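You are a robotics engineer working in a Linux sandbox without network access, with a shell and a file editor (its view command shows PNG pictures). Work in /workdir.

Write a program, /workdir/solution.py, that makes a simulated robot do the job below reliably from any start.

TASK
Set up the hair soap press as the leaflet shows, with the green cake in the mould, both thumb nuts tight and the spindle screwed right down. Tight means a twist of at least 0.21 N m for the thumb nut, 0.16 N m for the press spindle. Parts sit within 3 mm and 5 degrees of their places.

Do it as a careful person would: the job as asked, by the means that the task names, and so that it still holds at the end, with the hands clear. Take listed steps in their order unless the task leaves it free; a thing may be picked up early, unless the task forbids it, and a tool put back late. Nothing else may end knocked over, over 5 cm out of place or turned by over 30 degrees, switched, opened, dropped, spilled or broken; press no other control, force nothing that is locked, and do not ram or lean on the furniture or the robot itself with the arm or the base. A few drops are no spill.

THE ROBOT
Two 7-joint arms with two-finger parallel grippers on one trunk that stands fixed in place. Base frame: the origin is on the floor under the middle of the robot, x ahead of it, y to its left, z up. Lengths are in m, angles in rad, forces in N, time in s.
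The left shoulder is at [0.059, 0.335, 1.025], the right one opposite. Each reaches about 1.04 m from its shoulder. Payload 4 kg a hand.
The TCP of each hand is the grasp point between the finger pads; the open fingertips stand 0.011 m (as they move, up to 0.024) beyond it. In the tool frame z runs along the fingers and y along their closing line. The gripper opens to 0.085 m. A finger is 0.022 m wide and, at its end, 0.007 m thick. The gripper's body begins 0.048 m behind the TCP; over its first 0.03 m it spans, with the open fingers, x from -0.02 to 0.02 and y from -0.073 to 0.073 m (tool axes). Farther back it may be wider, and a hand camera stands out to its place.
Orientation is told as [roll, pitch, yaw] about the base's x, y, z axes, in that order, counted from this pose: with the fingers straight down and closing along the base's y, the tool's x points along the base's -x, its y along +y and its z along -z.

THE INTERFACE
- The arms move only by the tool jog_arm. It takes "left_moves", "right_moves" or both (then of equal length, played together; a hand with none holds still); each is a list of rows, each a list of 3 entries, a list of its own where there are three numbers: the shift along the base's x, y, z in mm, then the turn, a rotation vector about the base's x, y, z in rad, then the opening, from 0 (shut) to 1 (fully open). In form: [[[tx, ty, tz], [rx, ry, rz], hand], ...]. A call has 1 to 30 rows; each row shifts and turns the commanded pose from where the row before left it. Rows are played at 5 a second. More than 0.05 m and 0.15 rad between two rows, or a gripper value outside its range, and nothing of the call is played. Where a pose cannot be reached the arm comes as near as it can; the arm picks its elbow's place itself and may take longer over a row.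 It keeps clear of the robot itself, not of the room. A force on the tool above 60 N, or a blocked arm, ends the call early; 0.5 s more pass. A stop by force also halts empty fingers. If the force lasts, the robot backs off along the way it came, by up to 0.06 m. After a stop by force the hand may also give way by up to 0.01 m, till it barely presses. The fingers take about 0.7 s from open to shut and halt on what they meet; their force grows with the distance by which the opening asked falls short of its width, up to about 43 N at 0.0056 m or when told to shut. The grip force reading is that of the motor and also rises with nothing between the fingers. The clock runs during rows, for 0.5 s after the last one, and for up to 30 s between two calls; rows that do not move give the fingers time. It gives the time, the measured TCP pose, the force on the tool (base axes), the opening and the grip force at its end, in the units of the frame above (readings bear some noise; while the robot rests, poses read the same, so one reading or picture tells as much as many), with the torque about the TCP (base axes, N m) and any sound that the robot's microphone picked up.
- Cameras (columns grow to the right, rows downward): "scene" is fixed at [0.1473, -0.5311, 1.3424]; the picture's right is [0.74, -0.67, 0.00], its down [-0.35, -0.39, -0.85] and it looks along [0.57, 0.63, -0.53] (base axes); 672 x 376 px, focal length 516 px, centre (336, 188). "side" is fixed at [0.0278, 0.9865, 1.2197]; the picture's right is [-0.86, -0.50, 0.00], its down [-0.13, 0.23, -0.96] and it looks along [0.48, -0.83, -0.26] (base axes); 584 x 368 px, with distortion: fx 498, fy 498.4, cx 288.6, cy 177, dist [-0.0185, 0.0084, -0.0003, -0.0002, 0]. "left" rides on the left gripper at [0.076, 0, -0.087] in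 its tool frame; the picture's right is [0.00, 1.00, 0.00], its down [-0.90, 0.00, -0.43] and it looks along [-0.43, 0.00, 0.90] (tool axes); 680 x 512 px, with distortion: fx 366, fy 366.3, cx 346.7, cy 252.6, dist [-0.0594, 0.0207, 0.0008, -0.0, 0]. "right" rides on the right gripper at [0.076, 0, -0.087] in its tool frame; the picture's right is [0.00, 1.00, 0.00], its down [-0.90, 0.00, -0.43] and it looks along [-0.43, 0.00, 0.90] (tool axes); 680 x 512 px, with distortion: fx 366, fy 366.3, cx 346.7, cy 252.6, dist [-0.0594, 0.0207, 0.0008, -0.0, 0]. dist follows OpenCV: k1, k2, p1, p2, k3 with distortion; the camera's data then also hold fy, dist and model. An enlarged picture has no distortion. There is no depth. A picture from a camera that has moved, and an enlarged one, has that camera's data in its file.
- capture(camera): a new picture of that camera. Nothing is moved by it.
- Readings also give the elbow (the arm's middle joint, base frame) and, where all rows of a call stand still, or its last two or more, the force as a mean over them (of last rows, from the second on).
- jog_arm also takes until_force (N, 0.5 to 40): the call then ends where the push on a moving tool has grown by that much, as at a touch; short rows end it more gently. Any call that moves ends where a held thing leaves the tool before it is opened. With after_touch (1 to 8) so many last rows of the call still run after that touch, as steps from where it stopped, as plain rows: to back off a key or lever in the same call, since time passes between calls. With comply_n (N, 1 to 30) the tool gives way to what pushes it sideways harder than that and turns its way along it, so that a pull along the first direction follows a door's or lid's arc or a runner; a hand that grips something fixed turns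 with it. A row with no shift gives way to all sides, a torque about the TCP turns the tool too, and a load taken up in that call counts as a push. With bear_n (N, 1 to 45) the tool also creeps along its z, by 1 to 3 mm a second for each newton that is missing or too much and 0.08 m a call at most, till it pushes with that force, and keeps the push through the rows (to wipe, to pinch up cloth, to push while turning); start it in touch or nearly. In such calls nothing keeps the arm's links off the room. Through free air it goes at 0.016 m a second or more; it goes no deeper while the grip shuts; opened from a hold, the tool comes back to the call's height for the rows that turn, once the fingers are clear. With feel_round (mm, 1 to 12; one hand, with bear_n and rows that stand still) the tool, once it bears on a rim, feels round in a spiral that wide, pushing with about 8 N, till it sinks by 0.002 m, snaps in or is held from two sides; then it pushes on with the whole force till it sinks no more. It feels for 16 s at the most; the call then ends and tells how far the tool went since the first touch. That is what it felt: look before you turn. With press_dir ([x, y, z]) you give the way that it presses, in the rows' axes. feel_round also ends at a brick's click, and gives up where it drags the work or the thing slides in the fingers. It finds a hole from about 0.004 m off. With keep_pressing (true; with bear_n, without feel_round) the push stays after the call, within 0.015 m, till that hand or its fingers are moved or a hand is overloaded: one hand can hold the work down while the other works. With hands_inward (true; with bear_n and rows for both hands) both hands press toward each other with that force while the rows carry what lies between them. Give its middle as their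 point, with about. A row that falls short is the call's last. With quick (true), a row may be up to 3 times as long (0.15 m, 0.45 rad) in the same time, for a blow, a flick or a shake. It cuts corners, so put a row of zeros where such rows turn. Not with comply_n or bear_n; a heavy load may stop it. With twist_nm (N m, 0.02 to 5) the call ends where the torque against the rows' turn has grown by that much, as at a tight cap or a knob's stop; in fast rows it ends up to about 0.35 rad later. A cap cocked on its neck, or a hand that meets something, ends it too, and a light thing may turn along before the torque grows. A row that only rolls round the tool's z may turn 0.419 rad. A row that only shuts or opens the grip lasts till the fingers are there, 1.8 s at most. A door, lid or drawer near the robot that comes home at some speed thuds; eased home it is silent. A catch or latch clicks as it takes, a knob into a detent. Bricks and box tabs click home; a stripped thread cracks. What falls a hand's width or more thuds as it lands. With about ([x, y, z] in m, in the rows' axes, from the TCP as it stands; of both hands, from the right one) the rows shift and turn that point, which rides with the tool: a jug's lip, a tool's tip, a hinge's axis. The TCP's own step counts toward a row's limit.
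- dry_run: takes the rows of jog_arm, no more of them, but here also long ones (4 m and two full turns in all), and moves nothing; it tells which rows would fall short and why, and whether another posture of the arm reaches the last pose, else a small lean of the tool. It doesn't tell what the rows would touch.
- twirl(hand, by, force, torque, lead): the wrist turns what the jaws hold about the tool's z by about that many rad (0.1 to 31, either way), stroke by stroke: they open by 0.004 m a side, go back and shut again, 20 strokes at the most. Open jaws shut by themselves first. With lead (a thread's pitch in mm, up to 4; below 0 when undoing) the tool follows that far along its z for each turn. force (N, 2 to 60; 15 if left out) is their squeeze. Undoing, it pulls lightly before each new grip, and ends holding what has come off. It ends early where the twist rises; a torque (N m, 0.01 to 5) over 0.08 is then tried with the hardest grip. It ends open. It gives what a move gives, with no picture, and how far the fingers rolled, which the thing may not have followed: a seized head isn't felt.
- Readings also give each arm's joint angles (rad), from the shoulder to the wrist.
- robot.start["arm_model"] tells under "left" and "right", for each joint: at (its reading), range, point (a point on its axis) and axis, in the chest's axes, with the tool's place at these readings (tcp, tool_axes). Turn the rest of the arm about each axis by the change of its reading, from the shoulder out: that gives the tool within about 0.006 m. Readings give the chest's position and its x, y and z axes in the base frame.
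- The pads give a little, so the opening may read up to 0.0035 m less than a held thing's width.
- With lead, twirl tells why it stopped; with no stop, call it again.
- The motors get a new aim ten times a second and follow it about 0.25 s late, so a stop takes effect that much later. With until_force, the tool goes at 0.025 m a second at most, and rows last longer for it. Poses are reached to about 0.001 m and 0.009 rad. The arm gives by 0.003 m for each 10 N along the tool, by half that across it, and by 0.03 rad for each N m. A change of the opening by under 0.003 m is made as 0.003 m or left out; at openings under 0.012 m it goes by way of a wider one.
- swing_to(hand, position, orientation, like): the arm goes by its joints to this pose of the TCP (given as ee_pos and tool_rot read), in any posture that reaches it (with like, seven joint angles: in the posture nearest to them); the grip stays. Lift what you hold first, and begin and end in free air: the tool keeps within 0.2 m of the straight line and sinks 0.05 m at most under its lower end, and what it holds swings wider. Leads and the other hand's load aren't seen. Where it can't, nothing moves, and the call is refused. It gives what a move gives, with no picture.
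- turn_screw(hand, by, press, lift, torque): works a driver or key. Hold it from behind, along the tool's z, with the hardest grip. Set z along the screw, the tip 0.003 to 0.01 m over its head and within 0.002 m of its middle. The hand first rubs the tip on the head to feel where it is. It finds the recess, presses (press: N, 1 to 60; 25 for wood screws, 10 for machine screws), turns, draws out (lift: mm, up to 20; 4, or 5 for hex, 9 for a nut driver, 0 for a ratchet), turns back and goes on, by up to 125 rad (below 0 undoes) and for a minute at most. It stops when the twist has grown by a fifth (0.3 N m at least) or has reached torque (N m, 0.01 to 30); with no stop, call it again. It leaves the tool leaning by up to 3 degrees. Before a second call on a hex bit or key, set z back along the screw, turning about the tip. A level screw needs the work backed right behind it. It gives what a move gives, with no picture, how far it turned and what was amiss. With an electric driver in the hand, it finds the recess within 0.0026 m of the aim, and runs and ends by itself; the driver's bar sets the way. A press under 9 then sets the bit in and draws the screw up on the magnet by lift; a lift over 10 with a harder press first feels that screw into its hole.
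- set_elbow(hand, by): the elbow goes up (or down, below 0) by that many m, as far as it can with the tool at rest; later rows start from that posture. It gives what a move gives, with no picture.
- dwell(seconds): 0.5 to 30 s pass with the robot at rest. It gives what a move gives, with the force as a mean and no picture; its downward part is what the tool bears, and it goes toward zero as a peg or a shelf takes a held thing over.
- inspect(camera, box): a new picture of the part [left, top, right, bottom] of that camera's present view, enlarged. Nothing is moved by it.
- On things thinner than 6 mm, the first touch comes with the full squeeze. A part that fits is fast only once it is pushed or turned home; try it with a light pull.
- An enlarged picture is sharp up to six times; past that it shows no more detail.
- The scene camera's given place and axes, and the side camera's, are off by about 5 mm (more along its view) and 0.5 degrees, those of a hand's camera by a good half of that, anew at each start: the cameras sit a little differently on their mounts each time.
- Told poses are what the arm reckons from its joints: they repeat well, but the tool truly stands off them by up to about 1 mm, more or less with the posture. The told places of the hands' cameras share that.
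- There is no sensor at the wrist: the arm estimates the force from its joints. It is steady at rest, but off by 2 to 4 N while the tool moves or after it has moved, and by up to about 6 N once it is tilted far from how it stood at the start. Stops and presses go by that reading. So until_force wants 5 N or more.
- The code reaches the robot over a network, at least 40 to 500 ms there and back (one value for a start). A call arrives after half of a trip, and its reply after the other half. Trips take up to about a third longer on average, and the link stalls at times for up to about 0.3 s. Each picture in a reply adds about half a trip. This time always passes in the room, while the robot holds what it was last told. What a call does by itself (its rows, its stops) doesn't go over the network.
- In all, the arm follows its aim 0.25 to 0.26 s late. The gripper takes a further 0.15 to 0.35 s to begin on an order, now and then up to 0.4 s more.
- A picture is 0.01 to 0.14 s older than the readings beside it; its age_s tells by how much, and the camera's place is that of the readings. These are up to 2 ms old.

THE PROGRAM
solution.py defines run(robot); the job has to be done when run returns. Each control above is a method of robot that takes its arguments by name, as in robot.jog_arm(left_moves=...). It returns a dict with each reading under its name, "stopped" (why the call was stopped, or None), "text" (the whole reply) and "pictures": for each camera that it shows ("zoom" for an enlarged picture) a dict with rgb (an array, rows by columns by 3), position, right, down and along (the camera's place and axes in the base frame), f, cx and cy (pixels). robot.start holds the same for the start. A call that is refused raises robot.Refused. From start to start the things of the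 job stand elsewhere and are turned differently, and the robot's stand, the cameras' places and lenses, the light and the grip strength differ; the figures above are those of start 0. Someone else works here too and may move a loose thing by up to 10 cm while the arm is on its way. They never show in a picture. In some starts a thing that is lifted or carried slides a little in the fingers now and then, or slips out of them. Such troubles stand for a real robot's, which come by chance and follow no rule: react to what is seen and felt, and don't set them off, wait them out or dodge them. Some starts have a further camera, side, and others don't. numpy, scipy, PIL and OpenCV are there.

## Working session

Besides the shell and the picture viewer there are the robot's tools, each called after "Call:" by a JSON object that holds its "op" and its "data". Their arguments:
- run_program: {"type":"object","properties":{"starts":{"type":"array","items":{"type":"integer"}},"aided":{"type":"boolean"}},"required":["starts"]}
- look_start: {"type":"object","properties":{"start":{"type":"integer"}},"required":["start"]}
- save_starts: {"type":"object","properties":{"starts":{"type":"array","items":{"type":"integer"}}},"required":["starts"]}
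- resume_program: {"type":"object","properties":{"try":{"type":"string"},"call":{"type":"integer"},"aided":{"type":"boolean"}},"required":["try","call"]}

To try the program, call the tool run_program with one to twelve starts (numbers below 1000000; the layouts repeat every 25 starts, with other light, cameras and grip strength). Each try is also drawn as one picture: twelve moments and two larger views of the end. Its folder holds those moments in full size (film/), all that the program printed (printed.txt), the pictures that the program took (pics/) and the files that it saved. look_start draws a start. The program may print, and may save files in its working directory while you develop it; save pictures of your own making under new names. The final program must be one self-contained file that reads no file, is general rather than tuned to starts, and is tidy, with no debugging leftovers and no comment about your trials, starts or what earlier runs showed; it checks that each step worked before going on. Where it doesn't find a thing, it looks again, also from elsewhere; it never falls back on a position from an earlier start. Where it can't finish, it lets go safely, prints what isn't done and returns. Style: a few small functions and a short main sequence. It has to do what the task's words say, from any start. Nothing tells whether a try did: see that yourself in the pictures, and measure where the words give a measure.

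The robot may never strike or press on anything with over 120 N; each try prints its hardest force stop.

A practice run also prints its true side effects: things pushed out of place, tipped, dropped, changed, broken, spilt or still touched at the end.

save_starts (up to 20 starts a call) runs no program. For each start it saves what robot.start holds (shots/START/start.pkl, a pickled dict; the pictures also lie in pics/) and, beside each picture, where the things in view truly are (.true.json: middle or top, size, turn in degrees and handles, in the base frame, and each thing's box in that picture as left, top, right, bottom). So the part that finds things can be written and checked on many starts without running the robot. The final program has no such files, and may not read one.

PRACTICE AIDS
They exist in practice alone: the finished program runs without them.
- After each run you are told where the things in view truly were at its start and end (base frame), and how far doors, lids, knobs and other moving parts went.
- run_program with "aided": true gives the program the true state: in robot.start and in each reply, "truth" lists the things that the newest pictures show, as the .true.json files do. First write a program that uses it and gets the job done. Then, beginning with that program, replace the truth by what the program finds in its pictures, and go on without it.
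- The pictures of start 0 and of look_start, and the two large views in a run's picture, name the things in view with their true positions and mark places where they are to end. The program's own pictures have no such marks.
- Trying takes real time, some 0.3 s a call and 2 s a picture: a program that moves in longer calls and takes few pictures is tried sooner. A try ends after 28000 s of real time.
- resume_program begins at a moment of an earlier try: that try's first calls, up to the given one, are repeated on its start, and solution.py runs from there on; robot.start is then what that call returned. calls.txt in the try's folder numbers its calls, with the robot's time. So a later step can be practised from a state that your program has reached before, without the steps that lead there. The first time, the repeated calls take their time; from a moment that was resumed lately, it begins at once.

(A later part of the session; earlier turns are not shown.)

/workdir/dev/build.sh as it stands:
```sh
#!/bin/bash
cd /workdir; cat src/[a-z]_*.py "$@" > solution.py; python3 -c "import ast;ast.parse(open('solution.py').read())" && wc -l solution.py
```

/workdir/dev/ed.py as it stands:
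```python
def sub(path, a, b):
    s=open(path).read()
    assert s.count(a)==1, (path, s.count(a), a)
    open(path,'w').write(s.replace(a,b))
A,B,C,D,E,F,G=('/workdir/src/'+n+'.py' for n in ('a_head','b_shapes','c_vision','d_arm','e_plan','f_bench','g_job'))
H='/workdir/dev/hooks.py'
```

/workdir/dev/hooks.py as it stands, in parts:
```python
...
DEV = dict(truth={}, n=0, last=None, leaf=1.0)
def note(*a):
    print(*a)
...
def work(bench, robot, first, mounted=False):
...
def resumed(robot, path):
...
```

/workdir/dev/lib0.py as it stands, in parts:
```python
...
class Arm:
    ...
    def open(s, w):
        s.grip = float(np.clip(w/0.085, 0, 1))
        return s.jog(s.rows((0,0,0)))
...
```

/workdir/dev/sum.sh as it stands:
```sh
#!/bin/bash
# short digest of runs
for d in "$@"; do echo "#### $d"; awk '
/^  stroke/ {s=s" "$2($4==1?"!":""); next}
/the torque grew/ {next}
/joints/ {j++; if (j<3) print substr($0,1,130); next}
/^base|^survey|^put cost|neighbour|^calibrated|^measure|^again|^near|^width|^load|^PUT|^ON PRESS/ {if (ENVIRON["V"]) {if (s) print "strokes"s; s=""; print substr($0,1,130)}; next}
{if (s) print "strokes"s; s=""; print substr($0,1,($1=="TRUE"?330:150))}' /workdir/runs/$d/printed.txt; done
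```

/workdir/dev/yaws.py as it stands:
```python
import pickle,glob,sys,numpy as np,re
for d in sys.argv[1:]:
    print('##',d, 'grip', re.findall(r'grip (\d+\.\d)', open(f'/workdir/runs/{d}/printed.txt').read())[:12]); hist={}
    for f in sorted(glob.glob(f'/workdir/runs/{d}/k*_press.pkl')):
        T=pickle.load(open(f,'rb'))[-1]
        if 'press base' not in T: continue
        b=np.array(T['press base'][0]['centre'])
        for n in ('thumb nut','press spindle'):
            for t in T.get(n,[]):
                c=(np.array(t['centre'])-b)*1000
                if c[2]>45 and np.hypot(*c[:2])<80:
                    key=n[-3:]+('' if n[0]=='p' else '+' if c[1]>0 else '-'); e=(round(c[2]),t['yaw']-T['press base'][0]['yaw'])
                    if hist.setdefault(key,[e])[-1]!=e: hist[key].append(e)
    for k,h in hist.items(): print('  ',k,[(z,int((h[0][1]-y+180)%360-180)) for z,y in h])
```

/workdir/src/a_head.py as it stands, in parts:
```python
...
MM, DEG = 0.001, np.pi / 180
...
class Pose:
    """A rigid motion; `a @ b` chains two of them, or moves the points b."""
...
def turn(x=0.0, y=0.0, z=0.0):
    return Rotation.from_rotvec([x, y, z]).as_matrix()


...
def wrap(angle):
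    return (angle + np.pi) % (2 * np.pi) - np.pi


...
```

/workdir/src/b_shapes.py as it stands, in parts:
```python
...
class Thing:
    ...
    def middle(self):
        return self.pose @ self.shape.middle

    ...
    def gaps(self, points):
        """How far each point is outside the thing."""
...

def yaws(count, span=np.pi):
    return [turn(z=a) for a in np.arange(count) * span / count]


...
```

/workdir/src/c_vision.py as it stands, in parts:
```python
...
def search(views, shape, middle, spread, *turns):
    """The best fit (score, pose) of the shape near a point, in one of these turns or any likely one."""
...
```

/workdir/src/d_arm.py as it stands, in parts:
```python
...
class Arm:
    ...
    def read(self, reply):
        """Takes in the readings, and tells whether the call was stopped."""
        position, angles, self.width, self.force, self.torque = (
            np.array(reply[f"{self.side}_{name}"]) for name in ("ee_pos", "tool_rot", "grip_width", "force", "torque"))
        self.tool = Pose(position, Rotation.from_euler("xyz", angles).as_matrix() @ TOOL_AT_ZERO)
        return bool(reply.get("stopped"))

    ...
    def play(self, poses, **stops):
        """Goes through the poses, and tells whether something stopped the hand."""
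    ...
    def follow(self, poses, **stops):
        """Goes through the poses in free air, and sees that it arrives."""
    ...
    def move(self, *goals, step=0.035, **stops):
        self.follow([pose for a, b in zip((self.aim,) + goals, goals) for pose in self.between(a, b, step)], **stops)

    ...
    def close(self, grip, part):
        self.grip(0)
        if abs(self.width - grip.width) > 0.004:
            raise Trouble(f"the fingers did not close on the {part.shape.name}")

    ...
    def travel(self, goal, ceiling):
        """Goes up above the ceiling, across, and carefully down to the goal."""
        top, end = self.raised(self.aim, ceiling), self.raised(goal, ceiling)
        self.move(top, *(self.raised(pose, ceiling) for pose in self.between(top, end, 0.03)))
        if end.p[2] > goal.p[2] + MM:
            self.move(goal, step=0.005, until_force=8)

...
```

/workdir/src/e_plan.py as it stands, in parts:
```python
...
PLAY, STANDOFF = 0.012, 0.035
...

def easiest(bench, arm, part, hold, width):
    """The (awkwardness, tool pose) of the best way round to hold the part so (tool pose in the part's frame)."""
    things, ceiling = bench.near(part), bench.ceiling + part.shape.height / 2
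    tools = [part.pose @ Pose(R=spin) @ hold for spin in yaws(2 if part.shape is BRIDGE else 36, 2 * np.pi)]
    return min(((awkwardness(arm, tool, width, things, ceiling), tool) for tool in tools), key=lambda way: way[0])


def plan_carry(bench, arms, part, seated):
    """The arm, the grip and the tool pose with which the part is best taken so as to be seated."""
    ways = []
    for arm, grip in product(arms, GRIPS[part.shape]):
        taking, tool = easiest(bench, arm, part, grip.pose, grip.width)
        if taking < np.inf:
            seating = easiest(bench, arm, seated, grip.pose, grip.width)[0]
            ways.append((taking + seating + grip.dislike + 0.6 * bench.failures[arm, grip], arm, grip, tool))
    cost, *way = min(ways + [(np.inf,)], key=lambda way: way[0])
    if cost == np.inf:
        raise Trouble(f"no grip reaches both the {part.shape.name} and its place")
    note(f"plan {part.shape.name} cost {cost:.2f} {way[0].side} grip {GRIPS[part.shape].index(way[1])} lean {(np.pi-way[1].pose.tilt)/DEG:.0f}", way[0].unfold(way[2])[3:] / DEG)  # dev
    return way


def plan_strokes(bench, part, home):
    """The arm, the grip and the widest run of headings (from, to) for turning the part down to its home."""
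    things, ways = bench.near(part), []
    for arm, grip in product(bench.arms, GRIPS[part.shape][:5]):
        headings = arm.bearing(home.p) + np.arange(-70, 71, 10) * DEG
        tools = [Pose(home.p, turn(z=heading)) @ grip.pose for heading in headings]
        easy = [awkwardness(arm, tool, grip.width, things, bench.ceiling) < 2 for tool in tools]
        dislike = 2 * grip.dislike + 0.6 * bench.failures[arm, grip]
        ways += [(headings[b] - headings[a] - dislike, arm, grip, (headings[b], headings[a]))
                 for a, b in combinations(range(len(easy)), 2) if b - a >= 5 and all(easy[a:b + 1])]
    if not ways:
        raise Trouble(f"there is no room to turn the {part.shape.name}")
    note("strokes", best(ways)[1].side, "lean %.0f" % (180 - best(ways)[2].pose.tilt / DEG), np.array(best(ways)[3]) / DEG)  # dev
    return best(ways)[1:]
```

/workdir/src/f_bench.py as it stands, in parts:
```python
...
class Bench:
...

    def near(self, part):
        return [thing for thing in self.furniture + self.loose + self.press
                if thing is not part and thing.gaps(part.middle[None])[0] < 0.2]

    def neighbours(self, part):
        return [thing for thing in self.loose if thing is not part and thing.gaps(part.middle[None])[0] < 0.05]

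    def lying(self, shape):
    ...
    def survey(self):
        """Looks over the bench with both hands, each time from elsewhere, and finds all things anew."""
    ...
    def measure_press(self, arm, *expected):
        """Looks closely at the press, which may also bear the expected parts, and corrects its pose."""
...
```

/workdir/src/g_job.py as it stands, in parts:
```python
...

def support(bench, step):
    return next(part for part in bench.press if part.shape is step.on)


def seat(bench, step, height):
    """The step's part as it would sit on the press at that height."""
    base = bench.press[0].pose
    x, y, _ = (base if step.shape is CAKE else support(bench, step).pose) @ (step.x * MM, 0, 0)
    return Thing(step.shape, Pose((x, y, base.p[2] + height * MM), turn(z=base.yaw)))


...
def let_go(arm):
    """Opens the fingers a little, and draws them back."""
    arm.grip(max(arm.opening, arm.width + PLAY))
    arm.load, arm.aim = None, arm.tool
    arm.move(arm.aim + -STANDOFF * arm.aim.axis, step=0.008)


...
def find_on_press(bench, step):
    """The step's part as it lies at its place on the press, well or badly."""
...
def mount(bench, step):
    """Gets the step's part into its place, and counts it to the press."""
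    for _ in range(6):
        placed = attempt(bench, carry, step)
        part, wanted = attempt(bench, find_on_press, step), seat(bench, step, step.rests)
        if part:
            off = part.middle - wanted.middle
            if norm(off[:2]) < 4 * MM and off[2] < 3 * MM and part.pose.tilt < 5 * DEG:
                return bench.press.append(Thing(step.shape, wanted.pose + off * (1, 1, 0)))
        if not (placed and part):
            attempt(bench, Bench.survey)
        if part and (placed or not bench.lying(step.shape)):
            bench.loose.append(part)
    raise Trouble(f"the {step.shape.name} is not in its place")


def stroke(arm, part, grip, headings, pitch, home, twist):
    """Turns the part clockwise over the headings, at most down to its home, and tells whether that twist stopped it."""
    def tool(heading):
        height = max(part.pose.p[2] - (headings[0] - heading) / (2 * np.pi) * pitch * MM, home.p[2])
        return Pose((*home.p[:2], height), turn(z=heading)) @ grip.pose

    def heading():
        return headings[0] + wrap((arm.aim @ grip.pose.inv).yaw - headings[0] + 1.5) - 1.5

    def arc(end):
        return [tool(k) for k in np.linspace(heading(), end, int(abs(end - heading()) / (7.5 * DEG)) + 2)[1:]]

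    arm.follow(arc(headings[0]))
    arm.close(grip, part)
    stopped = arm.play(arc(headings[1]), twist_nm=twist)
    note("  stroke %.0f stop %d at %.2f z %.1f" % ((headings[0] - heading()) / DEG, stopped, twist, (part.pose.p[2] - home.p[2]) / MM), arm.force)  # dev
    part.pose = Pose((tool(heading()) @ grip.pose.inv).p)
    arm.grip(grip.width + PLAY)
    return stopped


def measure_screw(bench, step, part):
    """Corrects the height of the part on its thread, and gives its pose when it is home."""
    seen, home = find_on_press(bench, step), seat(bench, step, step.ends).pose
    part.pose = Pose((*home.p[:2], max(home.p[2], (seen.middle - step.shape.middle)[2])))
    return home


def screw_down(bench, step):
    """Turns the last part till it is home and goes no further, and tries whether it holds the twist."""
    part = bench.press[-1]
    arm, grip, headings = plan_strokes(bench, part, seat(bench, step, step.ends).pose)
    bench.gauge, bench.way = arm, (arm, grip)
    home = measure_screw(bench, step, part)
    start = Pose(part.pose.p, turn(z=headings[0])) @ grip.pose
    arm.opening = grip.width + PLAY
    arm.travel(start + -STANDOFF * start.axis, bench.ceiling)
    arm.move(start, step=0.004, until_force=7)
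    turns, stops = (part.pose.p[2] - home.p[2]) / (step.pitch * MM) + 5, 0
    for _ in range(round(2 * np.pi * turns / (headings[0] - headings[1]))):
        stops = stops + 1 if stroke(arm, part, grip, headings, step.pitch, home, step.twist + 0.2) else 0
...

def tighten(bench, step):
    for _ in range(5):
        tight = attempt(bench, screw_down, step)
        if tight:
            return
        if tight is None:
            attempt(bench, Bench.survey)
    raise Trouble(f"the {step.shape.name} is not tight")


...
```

```bash
cd /workdir; dev/sum.sh 037_start7 037_start9 | grep -v '^TRUE'; python3 dev/yaws.py 037_start2 037_start7 037_start9
```

```text
#### 037_start7
=== checkpoint 1 calls 20 time 40.5 real 98 cpu 42
plan flower die cost 0.26 left grip 1 lean 12 [ -2.79 -11.67   4.91]
=== checkpoint 2 calls 48 time 132.3 real 133 cpu 48
plan mould ring cost 0.26 left grip 1 lean 12 [ -3.77 -11.39  -4.93]
=== checkpoint 3 calls 70 time 180.0 real 159 cpu 53
plan soap cake cost 0.24 left grip 1 lean 12 [ -1.99 -11.83  -1.17]
=== checkpoint 4 calls 92 time 227.6 real 183 cpu 58
plan press piston cost 0.24 left grip 1 lean 12 [ -0.19 -12.     4.59]
=== checkpoint 5 calls 114 time 275.1 real 207 cpu 62
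plan press bridge cost 0.98 left grip 2 lean 24 [-24.     0.45 -60.7 ]
=== checkpoint 6 calls 136 time 323.6 real 234 cpu 66
plan thumb nut cost 0.24 left grip 1 lean 12 [-7.58 -9.3  -0.3 ]
plan thumb nut cost 0.24 left grip 1 lean 12 [-7.78 -9.14 -1.43]
=== checkpoint 7t calls 166 time 395.0 real 275 cpu 78
strokes left lean 0 [ 49.49 -90.51]
strokes 140 140 140 140 110! 140 140 118! 140 140 140 140 140 140 140 140 82! 140 18! 140 140 140 140 86! 140 140 0! 1! 24! 0!
=== checkpoint 7 calls 298 time 784.4 real 490 cpu 82
plan thumb nut cost 0.24 right grip 1 lean 12 [  4.46 -11.14  -1.21]
=== checkpoint 8t calls 326 time 848.6 real 528 cpu 91
strokes right lean 12 [ 94.52 -45.48]
strokes 140 140 140 140 140 140 140 140 140 140 140 140 140 140 140 140 140 140 140 140 140 140 140 45! 140 29! 140 20! 8! 50 5!
strokes right lean 12 [ 94.49 -45.51]
strokes 140 140 71! 140 140 140 140 24! 140 26! 140 140 140 140 53! 140 26! 6! 4! 8!
strokes right lean 12 [ 94.49 -45.51]
strokes 72! 140 140 140 140 57! 140 77! 140 140 140 140 10! 8! 16! 9! 10!
=== checkpoint 8 calls 634 time 1759.2 real 1083 cpu 104
plan press spindle cost 2.14 left grip 17 lean 90 [ -2.46 -29.41 -54.38]
plan press spindle cost 2.25 left grip 17 lean 90 [ -3.5  -20.92 -54.62]
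   [655 joints left] [ 1.19  1.3   0.99  2.22 -0.26 -1.4  -0.93] elbow [0.218, -0.0451, 1.132]
   [657 joints left] [ 1.17  1.3   1.    2.07 -0.24 -1.27 -0.91] elbow [0.2279, -0.041, 1.133]
=== checkpoint 9t calls 665 time 1846.5 real 1140 cpu 125
strokes left lean 12 [ 34.36 -85.64]
strokes 120 120 120 120 120 120 120 120 120 120 120 120 120 120 72! 120 120 120 47! 8! 8! 1! 1! 2! 2!
=== checkpoint 9 calls 779 time 2164.8 real 1316 cpu 130
#### 037_start9
=== checkpoint 1 calls 20 time 36.9 real 95 cpu 42
plan flower die cost 0.26 left grip 1 lean 12 [ -3.21 -11.56   0.13]
=== checkpoint 2 calls 48 time 121.6 real 130 cpu 47
plan mould ring cost 0.26 left grip 1 lean 12 [-15.62 -11.99   0.1 ]
=== checkpoint 3 calls 70 time 166.0 real 153 cpu 52
plan soap cake cost 0.24 left grip 1 lean 12 [-15.33 -11.32   4.64]
=== checkpoint 4 calls 92 time 209.5 real 175 cpu 56
plan press piston cost 0.24 left grip 1 lean 12 [-14.5  -11.92   4.74]
=== checkpoint 5 calls 114 time 252.4 real 196 cpu 60
plan press bridge cost 0.99 left grip 2 lean 24 [-24.    -0.02 -59.68]
=== checkpoint 6 calls 136 time 296.4 real 219 cpu 63
plan thumb nut cost 0.39 left grip 1 lean 12 [-7.88 -9.05 -4.74]
plan thumb nut cost 0.38 left grip 1 lean 12 [-7.44 -9.41 -1.88]
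=== checkpoint 7t calls 168 time 361.2 real 256 cpu 72
strokes left lean 0 [ 54.98 -85.02]
strokes 140 140 140 140 140 140 140 140 140 140 140 140 140 140 140 86! 14! 17! 1! 1! 1! 0!
=== checkpoint 7 calls 268 time 617.1 real 392 cpu 75
plan thumb nut cost 0.48 left grip 2 lean 24 [-15.33 -18.47   1.64]
plan thumb nut cost 0.48 left grip 2 lean 24 [-15.43 -18.38   1.47]
=== checkpoint 8t calls 298 time 681.5 real 428 cpu 84
strokes left lean 24 [ 34.71 -85.29]
strokes 120 120 120 120 120 120 120 120 120 120 120 120 120 120 120 120 120 120 18! 120 73! 29! 120 10! 28! 9! 11! 8! 6! 4!
=== checkpoint 8 calls 430 time 998.7 real 622 cpu 88
plan press spindle cost 4.21 right grip 33 lean 75 [   1.2   -22.42 -138.62]
   [451 joints right] [ 0.9   1.04  0.48  1.77 -0.03 -0.89 -0.42] elbow [0.2901, -0.0469, 1.235]
   [452 joints right] [ 0.92  1.08  0.5   1.77 -0.04 -0.91 -0.44] elbow [0.292, -0.0389, 1.222]
=== checkpoint 9t calls 458 time 1064.8 real 664 cpu 98
strokes left lean 12 [ 39.85 -80.15]
strokes 120 120 120 120 120 120 120 120 120 120 120 120 120 120 120 120 120 120 1! 5! 6! 0! 1! -0! 1!
=== checkpoint 9 calls 574 time 1372.7 real 838 cpu 103
## 037_start2 grip ['28.9', '29.6', '29.4', '29.4', '29.9', '30.0', '29.8', '30.2']
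   nut+ [(59, 0), (58, 162), (52, 20)]
   nut- [(59, 0), (52, 24)]
   dle [(64, 0), (62, 142), (59, 123), (56, 76)]
## 037_start7 grip ['24.6', '25.3', '24.6', '24.9', '24.6', '24.6', '25.1', '24.3']
   nut+ [(59, 0), (52, 20), (52, 19)]
   nut- [(59, 0), (52, 22), (52, 27), (52, 28)]
   dle [(64, 0), (54, -3)]
## 037_start9 grip ['36.1', '37.0', '36.6', '36.6', '36.3', '36.7', '36.6', '36.6']
   nut+ [(59, 0), (52, 20)]
   nut- [(59, 0), (52, 26)]
   dle [(64, 0), (54, -4)]
```

```bash
cd /workdir; grep -H '^load load' runs/0[23]*/printed.txt | python3 -c "
import sys,re,numpy as np
n=0
for l in sys.stdin:
    m=re.search(r'shift \[(.*?)\] tilt \[(.*?)\]',l); s=np.array(m[1].split(),float); t=np.array(m[2].split(),float); n+=1
    if np.linalg.norm(s)>2 or np.linalg.norm(t)>2: print(l[5:170].strip())
print(n)"; grep -H -B1 -A1 'left the tool' runs/0*/printed.txt | cut -c1-170; grep -n '' runs/037_start6/calls.txt | sed -n '72,80p;120,129p' | cut -c1-220
```

```text
026_start0/printed.txt:load load 0.73 shift [ 0.53  0.   -2.18] tilt [ 0.11 -0.2   0.02] width 0.043  TRUE [ 0.68  0.09 -2.97] tilt 0 vs 0.2
026_start8/printed.txt:load load 0.79 shift [-1.86  0.04  3.23] tilt [ 0.   -3.04  0.  ] width 0.058  TRUE [-0.19  0.51  1.89] tilt 0 vs 0.2
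028_start8/printed.txt:load load 0.50 shift [-0.02  0.23  0.01] tilt [-2.3  -0.95 -0.49] width 0.0492  TRUE [ 0.31 -0.62 -0.27] tilt 3 vs 0.3
028_start8/printed.txt:load load 0.70 shift [ 1.03  0.03 -1.96] tilt [0.1  0.28 0.04] width 0.022  TRUE [ 0.47 -0.34 -1.16] tilt 0 vs 0.3
030_start0/printed.txt:load load 0.46 shift [-0.03  0.25  0.02] tilt [-2.53 -0.09 -0.54] width 0.0486  TRUE [ 0.52 -0.12  0.53] tilt 3 vs 0.2
030_start0/printed.txt:load load 0.83 shift [-1.5   0.01  2.22] tilt [0.15 0.3  0.11] width 0.0318  TRUE [-0.95 -0.25  0.54] tilt 0 vs 0.4
030_start0/printed.txt:load load 0.56 shift [ 1.12  0.05 -1.11] tilt [1.76 8.4  0.33] width 0.028  TRUE [ 0.61  0.27 -1.16] tilt 7 vs 0.1
030_start0/printed.txt:load load 0.38 shift [-2.3   0.23  0.36] tilt [ 0.09 -0.11  0.17] width 0.0423  TRUE [-3.52 -0.36  1.49] tilt 2 vs 0.2
031_start0/printed.txt:load load 0.59 shift [ 0.19 -0.05 -2.42] tilt [0.   1.17 0.02] width 0.0413  TRUE [-0.3  -0.31 -1.96] tilt 1 vs 0.2
032_start3/printed.txt:load load 0.69 shift [ 0.66 -0.1  -0.88] tilt [0.59 1.96 0.13] width 0.0217  TRUE [ 0.71 -0.05 -1.06] tilt 1 vs 0.1
032_start4/printed.txt:load load 0.68 shift [-1.18  0.03  2.07] tilt [-0.13  1.81 -0.03] width 0.0575  TRUE [-2.44  0.37  2.14] tilt 1 vs 0.1
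032_start4/printed.txt:load load 0.80 shift [-1.46 -0.13  4.82] tilt [0.11 0.08 0.02] width 0.0321  TRUE [-1.51  1.09  5.51] tilt 0 vs 0.1
032_start5/printed.txt:load load 0.60 shift [ 2.66 -1.34 -1.07] tilt [-0.78 -0.9  -2.9 ] width 0.0216  TRUE [ 2.12  0.29 -1.67] tilt 3 vs 0.1
037_start7/printed.txt:load load 0.36 shift [0.21 0.01 2.33] tilt [-0.   -0.06 -0.08] width 0.042  TRUE [-0.27  0.51  2.73] tilt 2 vs 0.1
037_start9/printed.txt:load load 0.61 shift [1.87 0.28 1.27] tilt [ 0.02 -0.    0.07] width 0.022  TRUE [ 1.85 -0.04  1.12] tilt 1 vs 0.1
116
runs/032_start4/printed.txt-width 0.0481 tool error [-0.07  0.51  3.07] grip 42.9
runs/032_start4/printed.txt:   [stop 36] stopped in row 3 (left hand): the held thing left the tool; the commanded pose is now the measured one
runs/032_start4/printed.txt-Trouble: the left arm was stopped on its way.
--
runs/032_start4/printed.txt-width 0.0281 tool error [ 1.   -0.14  0.84] grip 43.0
runs/032_start4/printed.txt:   [stop 341] stopped in row 5 (left hand): the held thing left the tool; the commanded pose is now the measured one
runs/032_start4/printed.txt-Trouble: the left arm was stopped on its way.
--
runs/032_start4/printed.txt-width 0.0421 tool error [ 0.22 -0.1   0.32] grip 42.6
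runs/032_start4/printed.txt:   [stop 501] stopped in row 5 (right hand): the held thing left the tool; the commanded pose is now the measured one
runs/032_start4/printed.txt-Trouble: the right arm was stopped on its way.
--
runs/035_start4/printed.txt-width 0.0159 tool error [-0.65  0.36 -0.14] grip 43.3
runs/035_start4/printed.txt:   [stop 38] stopped in row 5 (right hand): the held thing left the tool; the commanded pose is now the measured one
runs/035_start4/printed.txt-Trouble: the right arm was stopped on its way.
--
runs/037_start6/printed.txt-put cost 0.32 [ -7.72  -9.19 -10.81]
runs/037_start6/printed.txt:   [stop 78] stopped in row 6 (left hand): the held thing left the tool; the commanded pose is now the measured one
runs/037_start6/printed.txt-   [78 jog_arm] heard: thud
--
runs/037_start6/printed.txt-put cost 0.04 [  0.05 -36.1  -25.3 ]
runs/037_start6/printed.txt:   [stop 127] stopped in row 8 (right hand): the held thing left the tool; the commanded pose is now the measured one
runs/037_start6/printed.txt-   [127 jog_arm] heard: thud
72:72 199.9 s jog_arm
73:73 204.1 s jog_arm
74:74 204.3 s inspect
75:75 207.1 s jog_arm
76:76 209.2 s jog_arm
77:77 210.8 s jog_arm
78:78 212.6 s jog_arm
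79:79 213.6 s jog_arm
80:80 215.1 s jog_arm
120:120 326.5 s jog_arm
121:121 328.4 s jog_arm
122:122 330.1 s jog_arm
123:123 333.6 s jog_arm
124:124 333.8 s inspect
125:125 334.4 s inspect
126:126 336.4 s jog_arm
127:127 338.4 s jog_arm
128:128 339.4 s jog_arm
129:129 340.9 s jog_arm
```

View /workdir/runs/037_start6/film.png

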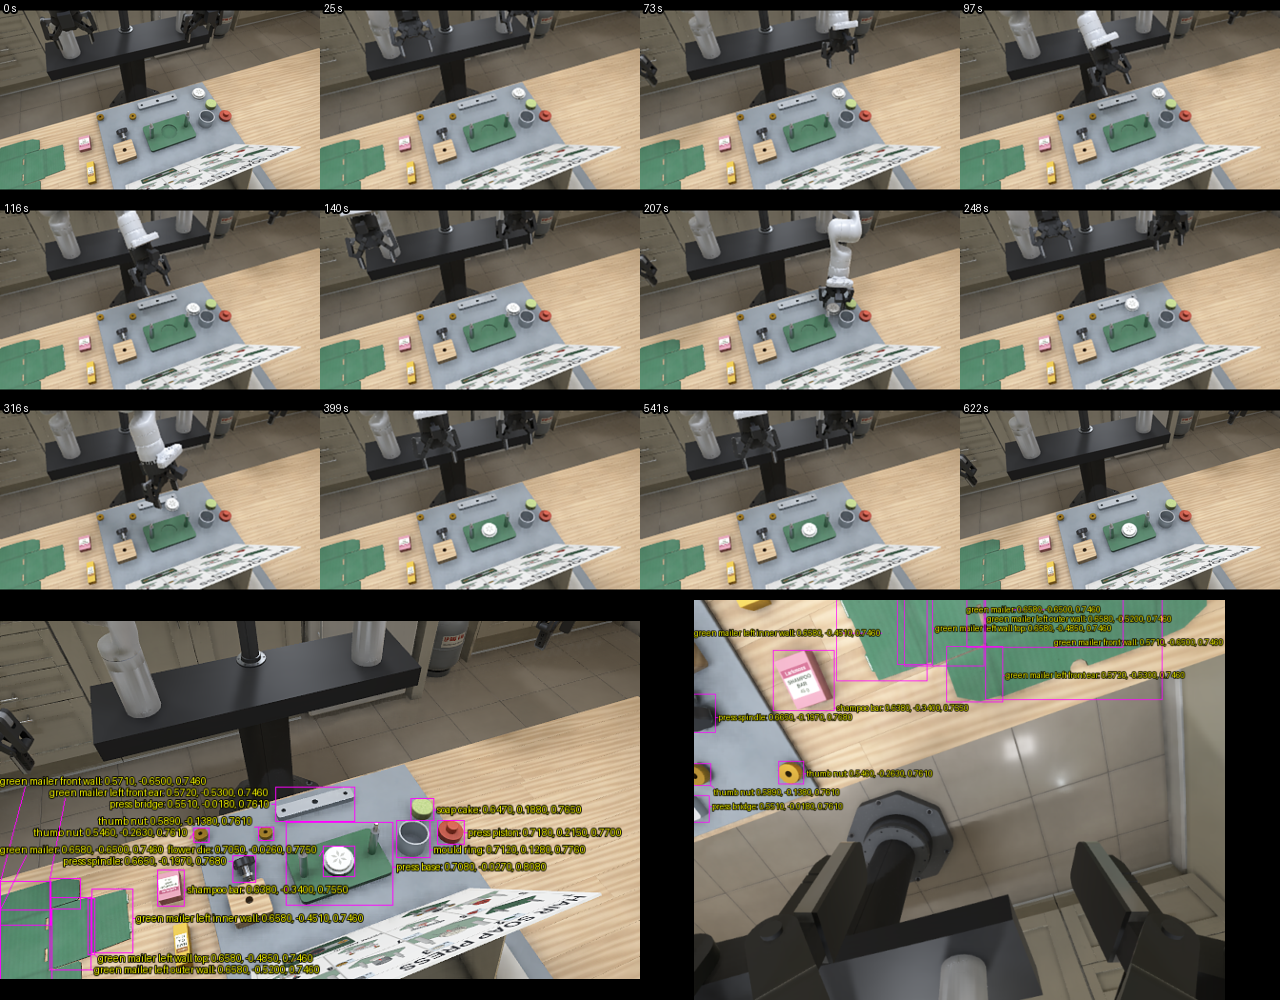

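```bash
cd /workdir; V=1 dev/sum.sh 037_start7 | sed -n '/checkpoint 8t/,/checkpoint 8 /p' | cut -c1-150; echo; grep -h -A2 '^strokes' runs/03[0247]_*/printed.txt | grep 'ON PRESS' | cut -c1-120 | awk '{print}' | head -5; python3 - <<'EOF'
import glob,re,numpy as np
for f in sorted(glob.glob('/workdir/runs/03[0247]_*/printed.txt')):
    o=[]
    for l in open(f):
        m=re.match(r'ON PRESS (thumb nut|press spindle) (\S+) .* rel \[(.*?)\]',l)
        if m and float(m[2])>0.25: o.append(m[1][-3:]+':%.1f'%float(m[3].split()[2]))
    print(f[14:24],' '.join(o))
EOF
```

```text
=== checkpoint 8t calls 326 time 848.6 real 528 cpu 91
strokes right lean 12 [ 94.52 -45.48]
base press base 0.44 [703  27 810] tilt 0.0 err [1.  1.8 2. ] tilt 0 rel [-0.2 -0.3  0.2] yaw -0.07
ON PRESS thumb nut 0.64 [702 -43 869] tilt 0.0 err [0.6 1.6 1.9] tilt 0 rel [-70.2  -0.1 105.7] yaw 0.45
strokes 140 140 140 140 140 140 140 140 140 140 140 140 140 140 140 140 140 140 140 140 140 140 140 45! 140 29! 140 20! 8! 50 5!
base press base 0.49 [703  27 809] tilt 0.0 err [0.9 0.6 1.5] tilt 0 rel [-0.3  0.1 -0.5] yaw -0.06
ON PRESS thumb nut 0.72 [700 -43 865] tilt 0.0 err [-1.1  1.4  4.5] tilt 0 rel [-69.2   1.5 101.8] yaw -0.22
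strokes right lean 12 [ 94.49 -45.51]
base press base 0.48 [703  27 809] tilt 0.0 err [0.8 0.8 0.9] tilt 0 rel [ 0.2  0.1 -0.6] yaw 0.11
ON PRESS thumb nut 0.71 [700 -43 863] tilt 0.0 err [-0.6  1.1  2.6] tilt 0 rel [-69.7   1.  100.5] yaw 0.52
strokes 140 140 71! 140 140 140 140 24! 140 26! 140 140 140 140 53! 140 26! 6! 4! 8!
base press base 0.48 [703  26 810] tilt 0.0 err [0.9 0.3 1.7] tilt 0 rel [-0.5 -0.1  0.8] yaw -0.39
ON PRESS thumb nut 0.71 [699 -43 866] tilt 0.0 err [-2.   1.3  5.6] tilt 0 rel [-69.1   2.  102.7] yaw -0.34
strokes right lean 12 [ 94.49 -45.51]
base press base 0.49 [703  27 809] tilt 0.0 err [0.8 0.5 1.3] tilt 0 rel [ 0.2  0.  -0.4] yaw 0.13
ON PRESS thumb nut 0.68 [701 -43 861] tilt 0.0 err [0.3 0.7 1.1] tilt 0 rel [-69.8  -0.2  98.7] yaw -0.31
strokes 72! 140 140 140 140 57! 140 77! 140 140 140 140 10! 8! 16! 9! 10!
base press base 0.48 [703  27 809] tilt 0.0 err [0.6 1.1 1.3] tilt 0 rel [0.6 0.2 0. ] yaw 0.02
ON PRESS thumb nut 0.71 [700 -43 863] tilt 0.0 err [-0.8  1.5  3.2] tilt 0 rel [-69.7   0.7 100.7] yaw -0.82
=== checkpoint 8 calls 634 time 1759.2 real 1083 cpu 104

ON PRESS thumb nut 0.66 [711  65 867] tilt 0.0 err [ 0.4  0.1 -0.4] tilt 0 rel [ 70.    0.1 105.8] yaw 0.73
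ON PRESS thumb nut 0.63 [717 -75 867] tilt 0.0 err [ 0.7  0.1 -0. ] tilt 0 rel [-70.5  -0.6 105.5] yaw 0.19
ON PRESS press spindle 0.63 [715  -5 872] tilt 0.0 err [ 0.5 -0.  -0.1] tilt 0 rel [ 0.1 -0.2 90.1] yaw -57.20
ON PRESS thumb nut 0.71 [710  40 868] tilt 0.0 err [ 1.  -0.7  0.7] tilt 0 rel [ 70.2   0.6 106.4] yaw -0.02
ON PRESS thumb nut 0.66 [719 -98 867] tilt 0.0 err [0.4 1.3 0.1] tilt 0 rel [-69.7  -0.5 105.2] yaw 0.30
030_start0 nut:106.2 nut:105.8 nut:98.6 nut:105.8 nut:105.5 nut:98.2 dle:90.7 dle:90.1 dle:81.1
030_start1 nut:93.5 nut:106.6 nut:106.4 nut:99.8 nut:91.8 nut:106.1 nut:105.2 nut:98.5 dle:89.8 dle:89.8 dle:79.9
030_start3 
032_start3 nut:106.0 nut:105.9 nut:98.6 nut:106.3 nut:106.4 nut:98.1 dle:90.8 dle:92.1 dle:81.2
032_start4 nut:107.0 nut:106.4 nut:99.0 nut:107.2 nut:104.8 nut:98.7 dle:90.8 dle:91.7 dle:79.3
032_start5 nut:106.8 nut:106.1 nut:98.0 nut:99.2 nut:99.0 nut:98.1 nut:99.0 nut:99.1 nut:98.0 nut:108.2 nut:105.6 nut:97.4 dle:90.8 dle:91.6 dle:81.4
034_start3 dle:91.1 dle:91.6 dle:81.5
037_start2 nut:106.4 nut:105.4 nut:103.5 nut:103.6 nut:98.0 nut:106.9 nut:107.4 nut:98.7 dle:91.1 dle:89.8 dle:87.5 dle:87.1 dle:85.5 dle:85.6 dle:82.9
037_start6 
037_start7 nut:105.9 nut:105.6 nut:99.9 nut:105.9 nut:105.7 nut:101.8 nut:100.5 nut:102.7 nut:98.7 nut:100.7 dle:87.8 dle:89.6 dle:79.6
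037_start9 nut:106.1 nut:104.3 nut:97.2 nut:105.6 nut:104.4 nut:96.7 dle:90.9 dle:90.0 dle:79.4
```

```bash
cd /workdir; python3 - <<'EOF'
import glob,re,numpy as np,collections
D=collections.defaultdict(list)
for f in sorted(glob.glob('/workdir/runs/03[0-7]_*/printed.txt')):
    for l in open(f):
        m=re.match(r'ON PRESS \w+ (\w+) (\S+) \[.*?\] tilt (\S+) err \[(.*?)\] tilt (\d+) rel \[(.*?)\]',l)
        if m and float(m[2])>0.25 and m[1] not in ('nut','spindle'):
            r=np.array(m[6].split(),float); D[m[1]].append('%s:%.1f/%.1f%s'%(f[16:17]+f[23:24],np.hypot(*r[:2]),r[2],'' if m[5]=='0' and m[3]=='0.0' else '(T%s,%s)'%(m[5],m[3])))
for k,v in D.items(): print(k,' '.join(v))
EOF
```

```text
die 00:1.1/8.7 01:0.4/9.0 03:0.4/9.6 23:0.2/9.3 24:0.4/7.5 25:0.5/8.3 72:0.3/9.2 76:1.9/15.7(T16,14.5) 76:2.9/12.9(T6,0.0) 76:2.5/13.8(T6,0.0) 76:3.0/13.3(T6,0.0) 76:2.9/12.0(T6,0.0) 77:0.2/9.0 79:0.9/9.0
ring 00:2.0/16.4 01:0.9/16.4 03:1.6/-7.6(T0,3.6) 03:0.6/-2.3 03:1.7/-5.9(T0,3.6) 03:1.7/-8.0(T0,3.5) 03:1.6/-6.9(T0,3.8) 03:1.6/-5.6(T0,3.9) 23:0.7/16.6 24:0.7/15.4 25:0.1/-4.0 25:0.8/16.3 72:0.7/16.2 77:0.9/16.1 79:0.9/16.7
cake 00:2.2/25.2 01:0.9/24.1 23:0.4/23.8 24:1.9/20.2 24:0.7/24.2 25:2.2/26.4 72:2.1/27.0 77:0.4/24.6 79:0.9/26.0
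piston 00:1.4/48.1 01:1.8/48.0 23:1.7/47.1 24:1.7/49.8 25:1.6/47.6 72:0.6/49.8 77:0.0/49.6 79:1.8/48.0
bridge 00:0.2/85.0 01:0.5/83.7 23:0.9/83.2 24:0.7/83.7 25:0.9/83.3 72:1.0/84.5 77:0.9/83.9 79:0.9/83.2
```

```bash
cd /workdir/dev; cat > p4.py <<'EOF'
from ed import *
# the part itself is no obstacle at its seat
sub(F, '''    def near(self, part):
        return [thing for thing in self.furniture + self.loose + self.press
                if thing is not part and thing.gaps(part.middle[None])[0] < 0.2]

    def neighbours(self, part):
        return [thing for thing in self.loose if thing is not part and thing.gaps(part.middle[None])[0] < 0.05]
''', '''    def obstacles(self, part):
        return [thing for thing in self.furniture + self.loose + self.press if thing is not part]

    def neighbours(self, part):
        return nearby([thing for thing in self.loose if thing is not part], part, 0.05)
''')
sub(B, '''def yaws(count''', '''def nearby(things, part, distance=0.2):
    return [thing for thing in things if thing.gaps(part.middle[None])[0] < distance]


def yaws(count''')
sub(E, '''def easiest(bench, arm, part, hold, width):
    """The (awkwardness, tool pose) of the best way round to hold the part so (tool pose in the part's frame)."""
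    things, ceiling = bench.near(part), bench.ceiling + part.shape.height / 2
''', '''def easiest(bench, arm, part, hold, width, lifted=None):
    """The (awkwardness, tool pose) of the best way round to hold the part so (tool pose in the part's frame)."""
    things, ceiling = nearby(bench.obstacles(lifted or part), part), bench.ceiling + part.shape.height / 2
''')
sub(E, 'easiest(bench, arm, seated, grip.pose, grip.width)[0]', 'easiest(bench, arm, seated, grip.pose, grip.width, lifted=part)[0]')
sub(E, 'things, ways = bench.near(part), []', 'things, ways = nearby(bench.obstacles(part), part), []')
# mount
sub(G, '''    for _ in range(6):
        placed''', '''    for _ in range(10):
        placed''')
sub(G, 'off[2] < 3 * MM and part.pose.tilt', 'off[2] < 2.2 * MM and part.pose.tilt')
# strokes
s=open(G).read()
a=s.index('def stroke('); b=s.index('def tighten(')
s=s[:a]+'''def stroke(arm, part, grip, headings, pitch, home, twist):
    """Turns the part clockwise over the headings, following it down to its home, till that twist; gives the angle."""
    def tool(heading):
        height = max(part.pose.p[2] - (headings[0] - heading) / (2 * np.pi) * pitch * MM, home.p[2])
        return Pose((*home.p[:2], height), turn(z=heading)) @ grip.pose

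    def heading():
        return headings[0] + wrap((arm.aim @ grip.pose.inv).yaw - headings[0] + 1.5) - 1.5

    def arc(end):
        return [tool(k) for k in np.linspace(heading(), end, int(abs(end - heading()) / (7.5 * DEG)) + 2)[1:]]

    arm.follow(arc(headings[0]))
    arm.close(grip, part)
    arm.play(arc(headings[1]), twist_nm=twist)
    note("  stroke %.0f stop %d at %.2f z %.1f" % ((headings[0] - heading()) / DEG, bool(DEV["last"].get("stopped")), twist, (part.pose.p[2] - home.p[2]) / MM), arm.force)  # dev
    part.pose = Pose((tool(heading()) @ grip.pose.inv).p)
    arm.grip(grip.width + PLAY)
    return headings[0] - heading()


def screw_down(bench, step):
    """Turns the last part till it goes no further, and tells whether it then holds the twist and is down."""
    part = bench.press[-1]
    arm, grip, headings = plan_strokes(bench, part, seat(bench, step, step.ends).pose)
    bench.way = arm, grip
    bench.measure_press(arm)
    home = seat(bench, step, step.ends).pose
    start = Pose((*home.p[:2], part.pose.p[2]), turn(z=headings[0])) @ grip.pose
    arm.opening = grip.width + PLAY
    arm.travel(start + -STANDOFF * start.axis, bench.ceiling)
    arm.move(start, step=0.004, until_force=7)
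    turns, stops = (part.pose.p[2] - home.p[2]) / (step.pitch * MM) + SPARE_TURNS, 0
    while turns > 0 and stops < 3:
        turned = stroke(arm, part, grip, headings, step.pitch, home, step.twist + 0.2)
        turns, stops = turns - turned / (2 * np.pi), stops + 1 if turned < FIRM else 0
    short = headings[0], headings[0] - 50 * DEG
    held = sum(stroke(arm, part, grip, short, step.pitch, home, step.twist) < FIRM for _ in range(4))
    let_go(arm)
    return held >= 2 and find_on_press(bench, step).middle[2] - seat(bench, step, step.ends).middle[2] < 4.5 * MM


'''+s[b:]
s=s.replace('''

def support(''','''SPARE_TURNS = 5  # fingers that slip on a tight nut still draw it a little tighter
FIRM = 17 * DEG  # a stroke that the twist stops within this angle has met a part that no longer turns


def support(''',1)
open(G,'w').write(s)
EOF
PYTHONPATH=. python3 p4.py; grep -n 'near(' ../src/*.py; sed -n 1,25p ../src/g_job.py
```

```text
# ---------------------------------------------------------------- the job

# A part is centred at x (mm) of the one it goes on. Heights of its underside, in mm over the base's: where it first
# enters, where the hand lets go, where it then rests, and where it ends. A thread has a pitch (mm) and a twist (N m).
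Step = namedtuple("Step", "shape on x enters let_go rests ends pitch twist", defaults=(0, 0))
STEPS = (Step(DIE, BASE, 0, 14, 9, 9, 9),
         Step(RING, DIE, 0, 27, 17, 17, 17),
         Step(CAKE, RING, 0, 61, 51, 27, 27),
         Step(PISTON, RING, 0, 61, 49, 49, 49),
         Step(BRIDGE, BASE, 0, 108, 85, 85, 85),
         Step(NUT, BASE, POST, 108, 106.5, 106.5, 99, 1.25, 0.21),
         Step(NUT, BASE, -POST, 108, 106.5, 106.5, 99, 1.25, 0.21),
         Step(SPINDLE, BRIDGE, 0, 99, 91.5, 91, 81, 1.75, 0.16))
SPARE_TURNS = 5  # fingers that slip on a tight nut still draw it a little tighter
FIRM = 17 * DEG  # a stroke that the twist stops within this angle has met a part that no longer turns


def support(bench, step):
    return next(part for part in bench.press if part.shape is step.on)


def seat(bench, step, height):
    """The step's part as it would sit on the press at that height."""
```

```bash
cd /workdir; cat > dev/r4.py <<'EOF'

_run = run
def run(robot):
    if robot.start["time"] < 1:
        return _run(robot)
    bench, robot = resumed(robot, "/workdir/runs/037_start6/state1.pkl")
    bench.survey()
    work(bench, robot, 0)
EOF
dev/build.sh dev/hooks.py dev/r4.py; sed -n '127,133p' runs/037_start6/calls.txt
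```

```text
1262 solution.py
127 338.4 s jog_arm
128 339.4 s jog_arm
129 340.9 s jog_arm
130 342.9 s jog_arm
131 345.0 s jog_arm
132 345.1 s inspect
133 348.0 s jog_arm
```

Call:
{"op": "resume_program", "data": {"try": "037_start6", "call": 131, "aided": true}}

```text
start 6: the program ran to its end; ended at 2129 s after 661 calls; force stops 0; side effects: none; picture: runs/038_start6/film.png
truly, at the start (base frame, m): press base middle [0.708, -0.027, 0.808], turned -90.0 degrees; flower die middle [0.571, 0.17, 0.763], turned -38.0 degrees; mould ring middle [0.712, 0.128, 0.776], turned -90.0 degrees; soap cake middle [0.647, 0.188, 0.765], turned -90.0 degrees; press piston middle [0.718, 0.215, 0.77], turned -143.0 degrees; press bridge middle [0.551, -0.018, 0.761], turned 89.0 degrees; thumb nut middle [0.589, -0.138, 0.761], turned -174.0 degrees; thumb nut middle [0.546, -0.263, 0.761], turned 68.0 degrees; press spindle middle [0.665, -0.197, 0.768], turned -31.0 degrees; shampoo bar middle [0.638, -0.34, 0.755], turned -94.0 degrees; parts stand middle [0.728, -0.207, 0.766], turned -90.0 degrees; work board middle [0.773, -0.027, 0.749], turned -90.0 degrees; green mailer left inner wall middle [0.658, -0.451, 0.746], turned to 0.0 degrees (shut 90.0, open 0.0); hair oil carton middle [0.758, -0.335, 0.756], turned -94.0 degrees; green mailer left front ear middle [0.572, -0.53, 0.746], turned to -0.0 degrees (shut 90.0, open 0.0); green mailer left wall top middle [0.658, -0.485, 0.746], turned to 0.0 degrees (shut 90.0, open 0.0)
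truly, at the end (base frame, m): press base middle [0.708, -0.027, 0.808], turned -90.0 degrees; flower die middle [0.707, -0.027, 0.772], turned -158.0 degrees; mould ring middle [0.707, -0.027, 0.793], turned -123.0 degrees; soap cake middle [0.708, -0.027, 0.792], turned -111.0 degrees; press piston middle [0.707, -0.028, 0.819], turned -162.0 degrees; press bridge middle [0.708, -0.027, 0.846], turned 90.0 degrees; thumb nut middle [0.708, 0.043, 0.86], turned -172.0 degrees; thumb nut middle [0.708, -0.097, 0.86], turned 57.0 degrees; press spindle middle [0.708, -0.027, 0.862], turned 125.0 degrees; green mailer left front ear middle [0.572, -0.53, 0.746], turned to -0.0 degrees (shut 90.0, open 0.0); green mailer left wall top middle [0.658, -0.485, 0.746], turned to 0.0 degrees (shut 90.0, open 0.0); green mailer left outer wall middle [0.658, -0.52, 0.746], turned to -0.0 degrees (shut 90.0, open 0.0); green mailer left inner wall middle [0.658, -0.451, 0.746], turned to 0.0 degrees (shut 90.0, open 0.0); green mailer front wall middle [0.571, -0.65, 0.746], turned to 0.0 degrees (shut 90.0, open 0.0); shampoo bar middle [0.638, -0.34, 0.755], turned -94.0 degrees; green mailer middle [0.658, -0.65, 0.746], turned -90.0 degrees
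truly, parts that move: green mailer left inner wall turns from 90 (shut) to 0 (open) degrees: 0 at the start, 0 to 0 on the way, 0 at the end; green mailer left front ear turns from 90 (shut) to 0 (open) degrees: -0 at the start, -0 to -0 on the way, -0 at the end; green mailer left wall top turns from 90 (shut) to 0 (open) degrees: 0 at the start, 0 to 0 on the way, 0 at the end; green mailer left outer wall turns from 90 (shut) to 0 (open) degrees: -0 at the start, -0 to -0 on the way, -0 at the end; green mailer front wall turns from 90 (shut) to 0 (open) degrees: 0 at the start, 0 to 0 on the way, 0 at the end
2  0.2 -1. ]
  stroke 120 stop 0 at 0.36 z 5.9 [-0.9 -0.8  1.2]
  stroke 120 stop 0 at 0.36 z 5.3 [-0.2  0.3  0.8]
  stroke 120 stop 0 at 0.36 z 4.8 [ 1.  -0.3 -0.4]
  stroke 120 stop 0 at 0.36 z 4.2 [ 0.4 -1.5 -1.1]
  stroke 120 stop 0 at 0.36 z 3.6 [ 0.4 -0.9  0.3]
  stroke 120 stop 0 at 0.36 z 3.0 [ 0.5 -0.4  0.5]
  stroke 120 stop 0 at 0.36 z 2.4 [ 0.6 -0.7 -1.1]
  stroke 120 stop 0 at 0.36 z 1.8 [ 4.2 -1.   0.5]
  stroke 120 stop 0 at 0.36 z 1.3 [ 3.1 -0.1  1.7]
  stroke 120 stop 0 at 0.36 z 0.7 [ 0.5 -0.7  0.7]
   [stop 624] stopped in row 17 (right hand): the torque grew by the amount asked; the commanded pose is now the measured one
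  stroke 111 stop 1 at 0.36 z 0.1 [-0.1  0.9  1.1]
   [stop 628] stopped in row 3 (right hand): the torque grew by the amount asked; the commanded pose is now the measured one
  stroke 13 stop 1 at 0.36 z 0.0 [0.6 0.3 1.5]
   [stop 632] stopped in row 3 (right hand): the torque grew by the amount asked; the commanded pose is now the measured one
  stroke 13 stop 1 at 0.36 z 0.0 [1.1 0.7 0.7]
   [stop 636] stopped in row 3 (right hand): the torque grew by the amount asked; the commanded pose is now the measured one
  stroke 12 stop 1 at 0.36 z 0.0 [-1.7  0.4  1.3]
   [stop 640] stopped in row 2 (right hand): the torque grew by the amount asked; the commanded pose is now the measured one
  stroke 1 stop 1 at 0.16 z 0.0 [0.1 1.1 1.5]
   [stop 644] stopped in row 2 (right hand): the torque grew by the amount asked; the commanded pose is now the measured one
  stroke 1 stop 1 at 0.16 z 0.0 [1.  0.1 1.3]
   [stop 648] stopped in row 2 (right hand): the torque grew by the amount asked; the commanded pose is now the measured one
  stroke 4 stop 1 at 0.16 z 0.0 [0.8 0.3 2.4]
   [stop 652] stopped in row 2 (right hand): the torque grew by the amount asked; the commanded pose is now the measured one
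  stroke 5 stop 1 at 0.16 z 0.0 [-0.4  0.5  0.4]
base press base 0.40 [708 -26 807] tilt 0.0 err [ 0.2  1.2 -0.5] tilt 0 rel [ 0.2 -0.  -0.1] yaw -0.11
ON PRESS press spindle 0.54 [708 -26 862] tilt 0.0 err [ 0.1  0.7 -0.1] tilt 0 rel [-0.4  0.1 81.2] yaw -54.79
=== checkpoint 9 calls 661 time 2129.3 real 1148 cpu 108
TRUE {'base': [[0.0, 0.0, 0.0, 0]], 'die': [[-1.0, 0.0, -36.0, 0]], 'ring': [[-1.0, 0.0, -15.0, 0]], 'cake': [[0.0, 0.0, -16.0, 0]], 'piston': [[-1.0, -1.0, 11.0, 0]], 'bridge': [[0.0, 0.0, 38.0, 0]], 'nut': [[0.0, 70.0, 52.0, 0], [0.0, -70.0, 52.0, 0]], 'spindle': [[0.0, 0.0, 54.0, 0]], 'board': [[65.0, 0.0, -59.0, 0]]}
```

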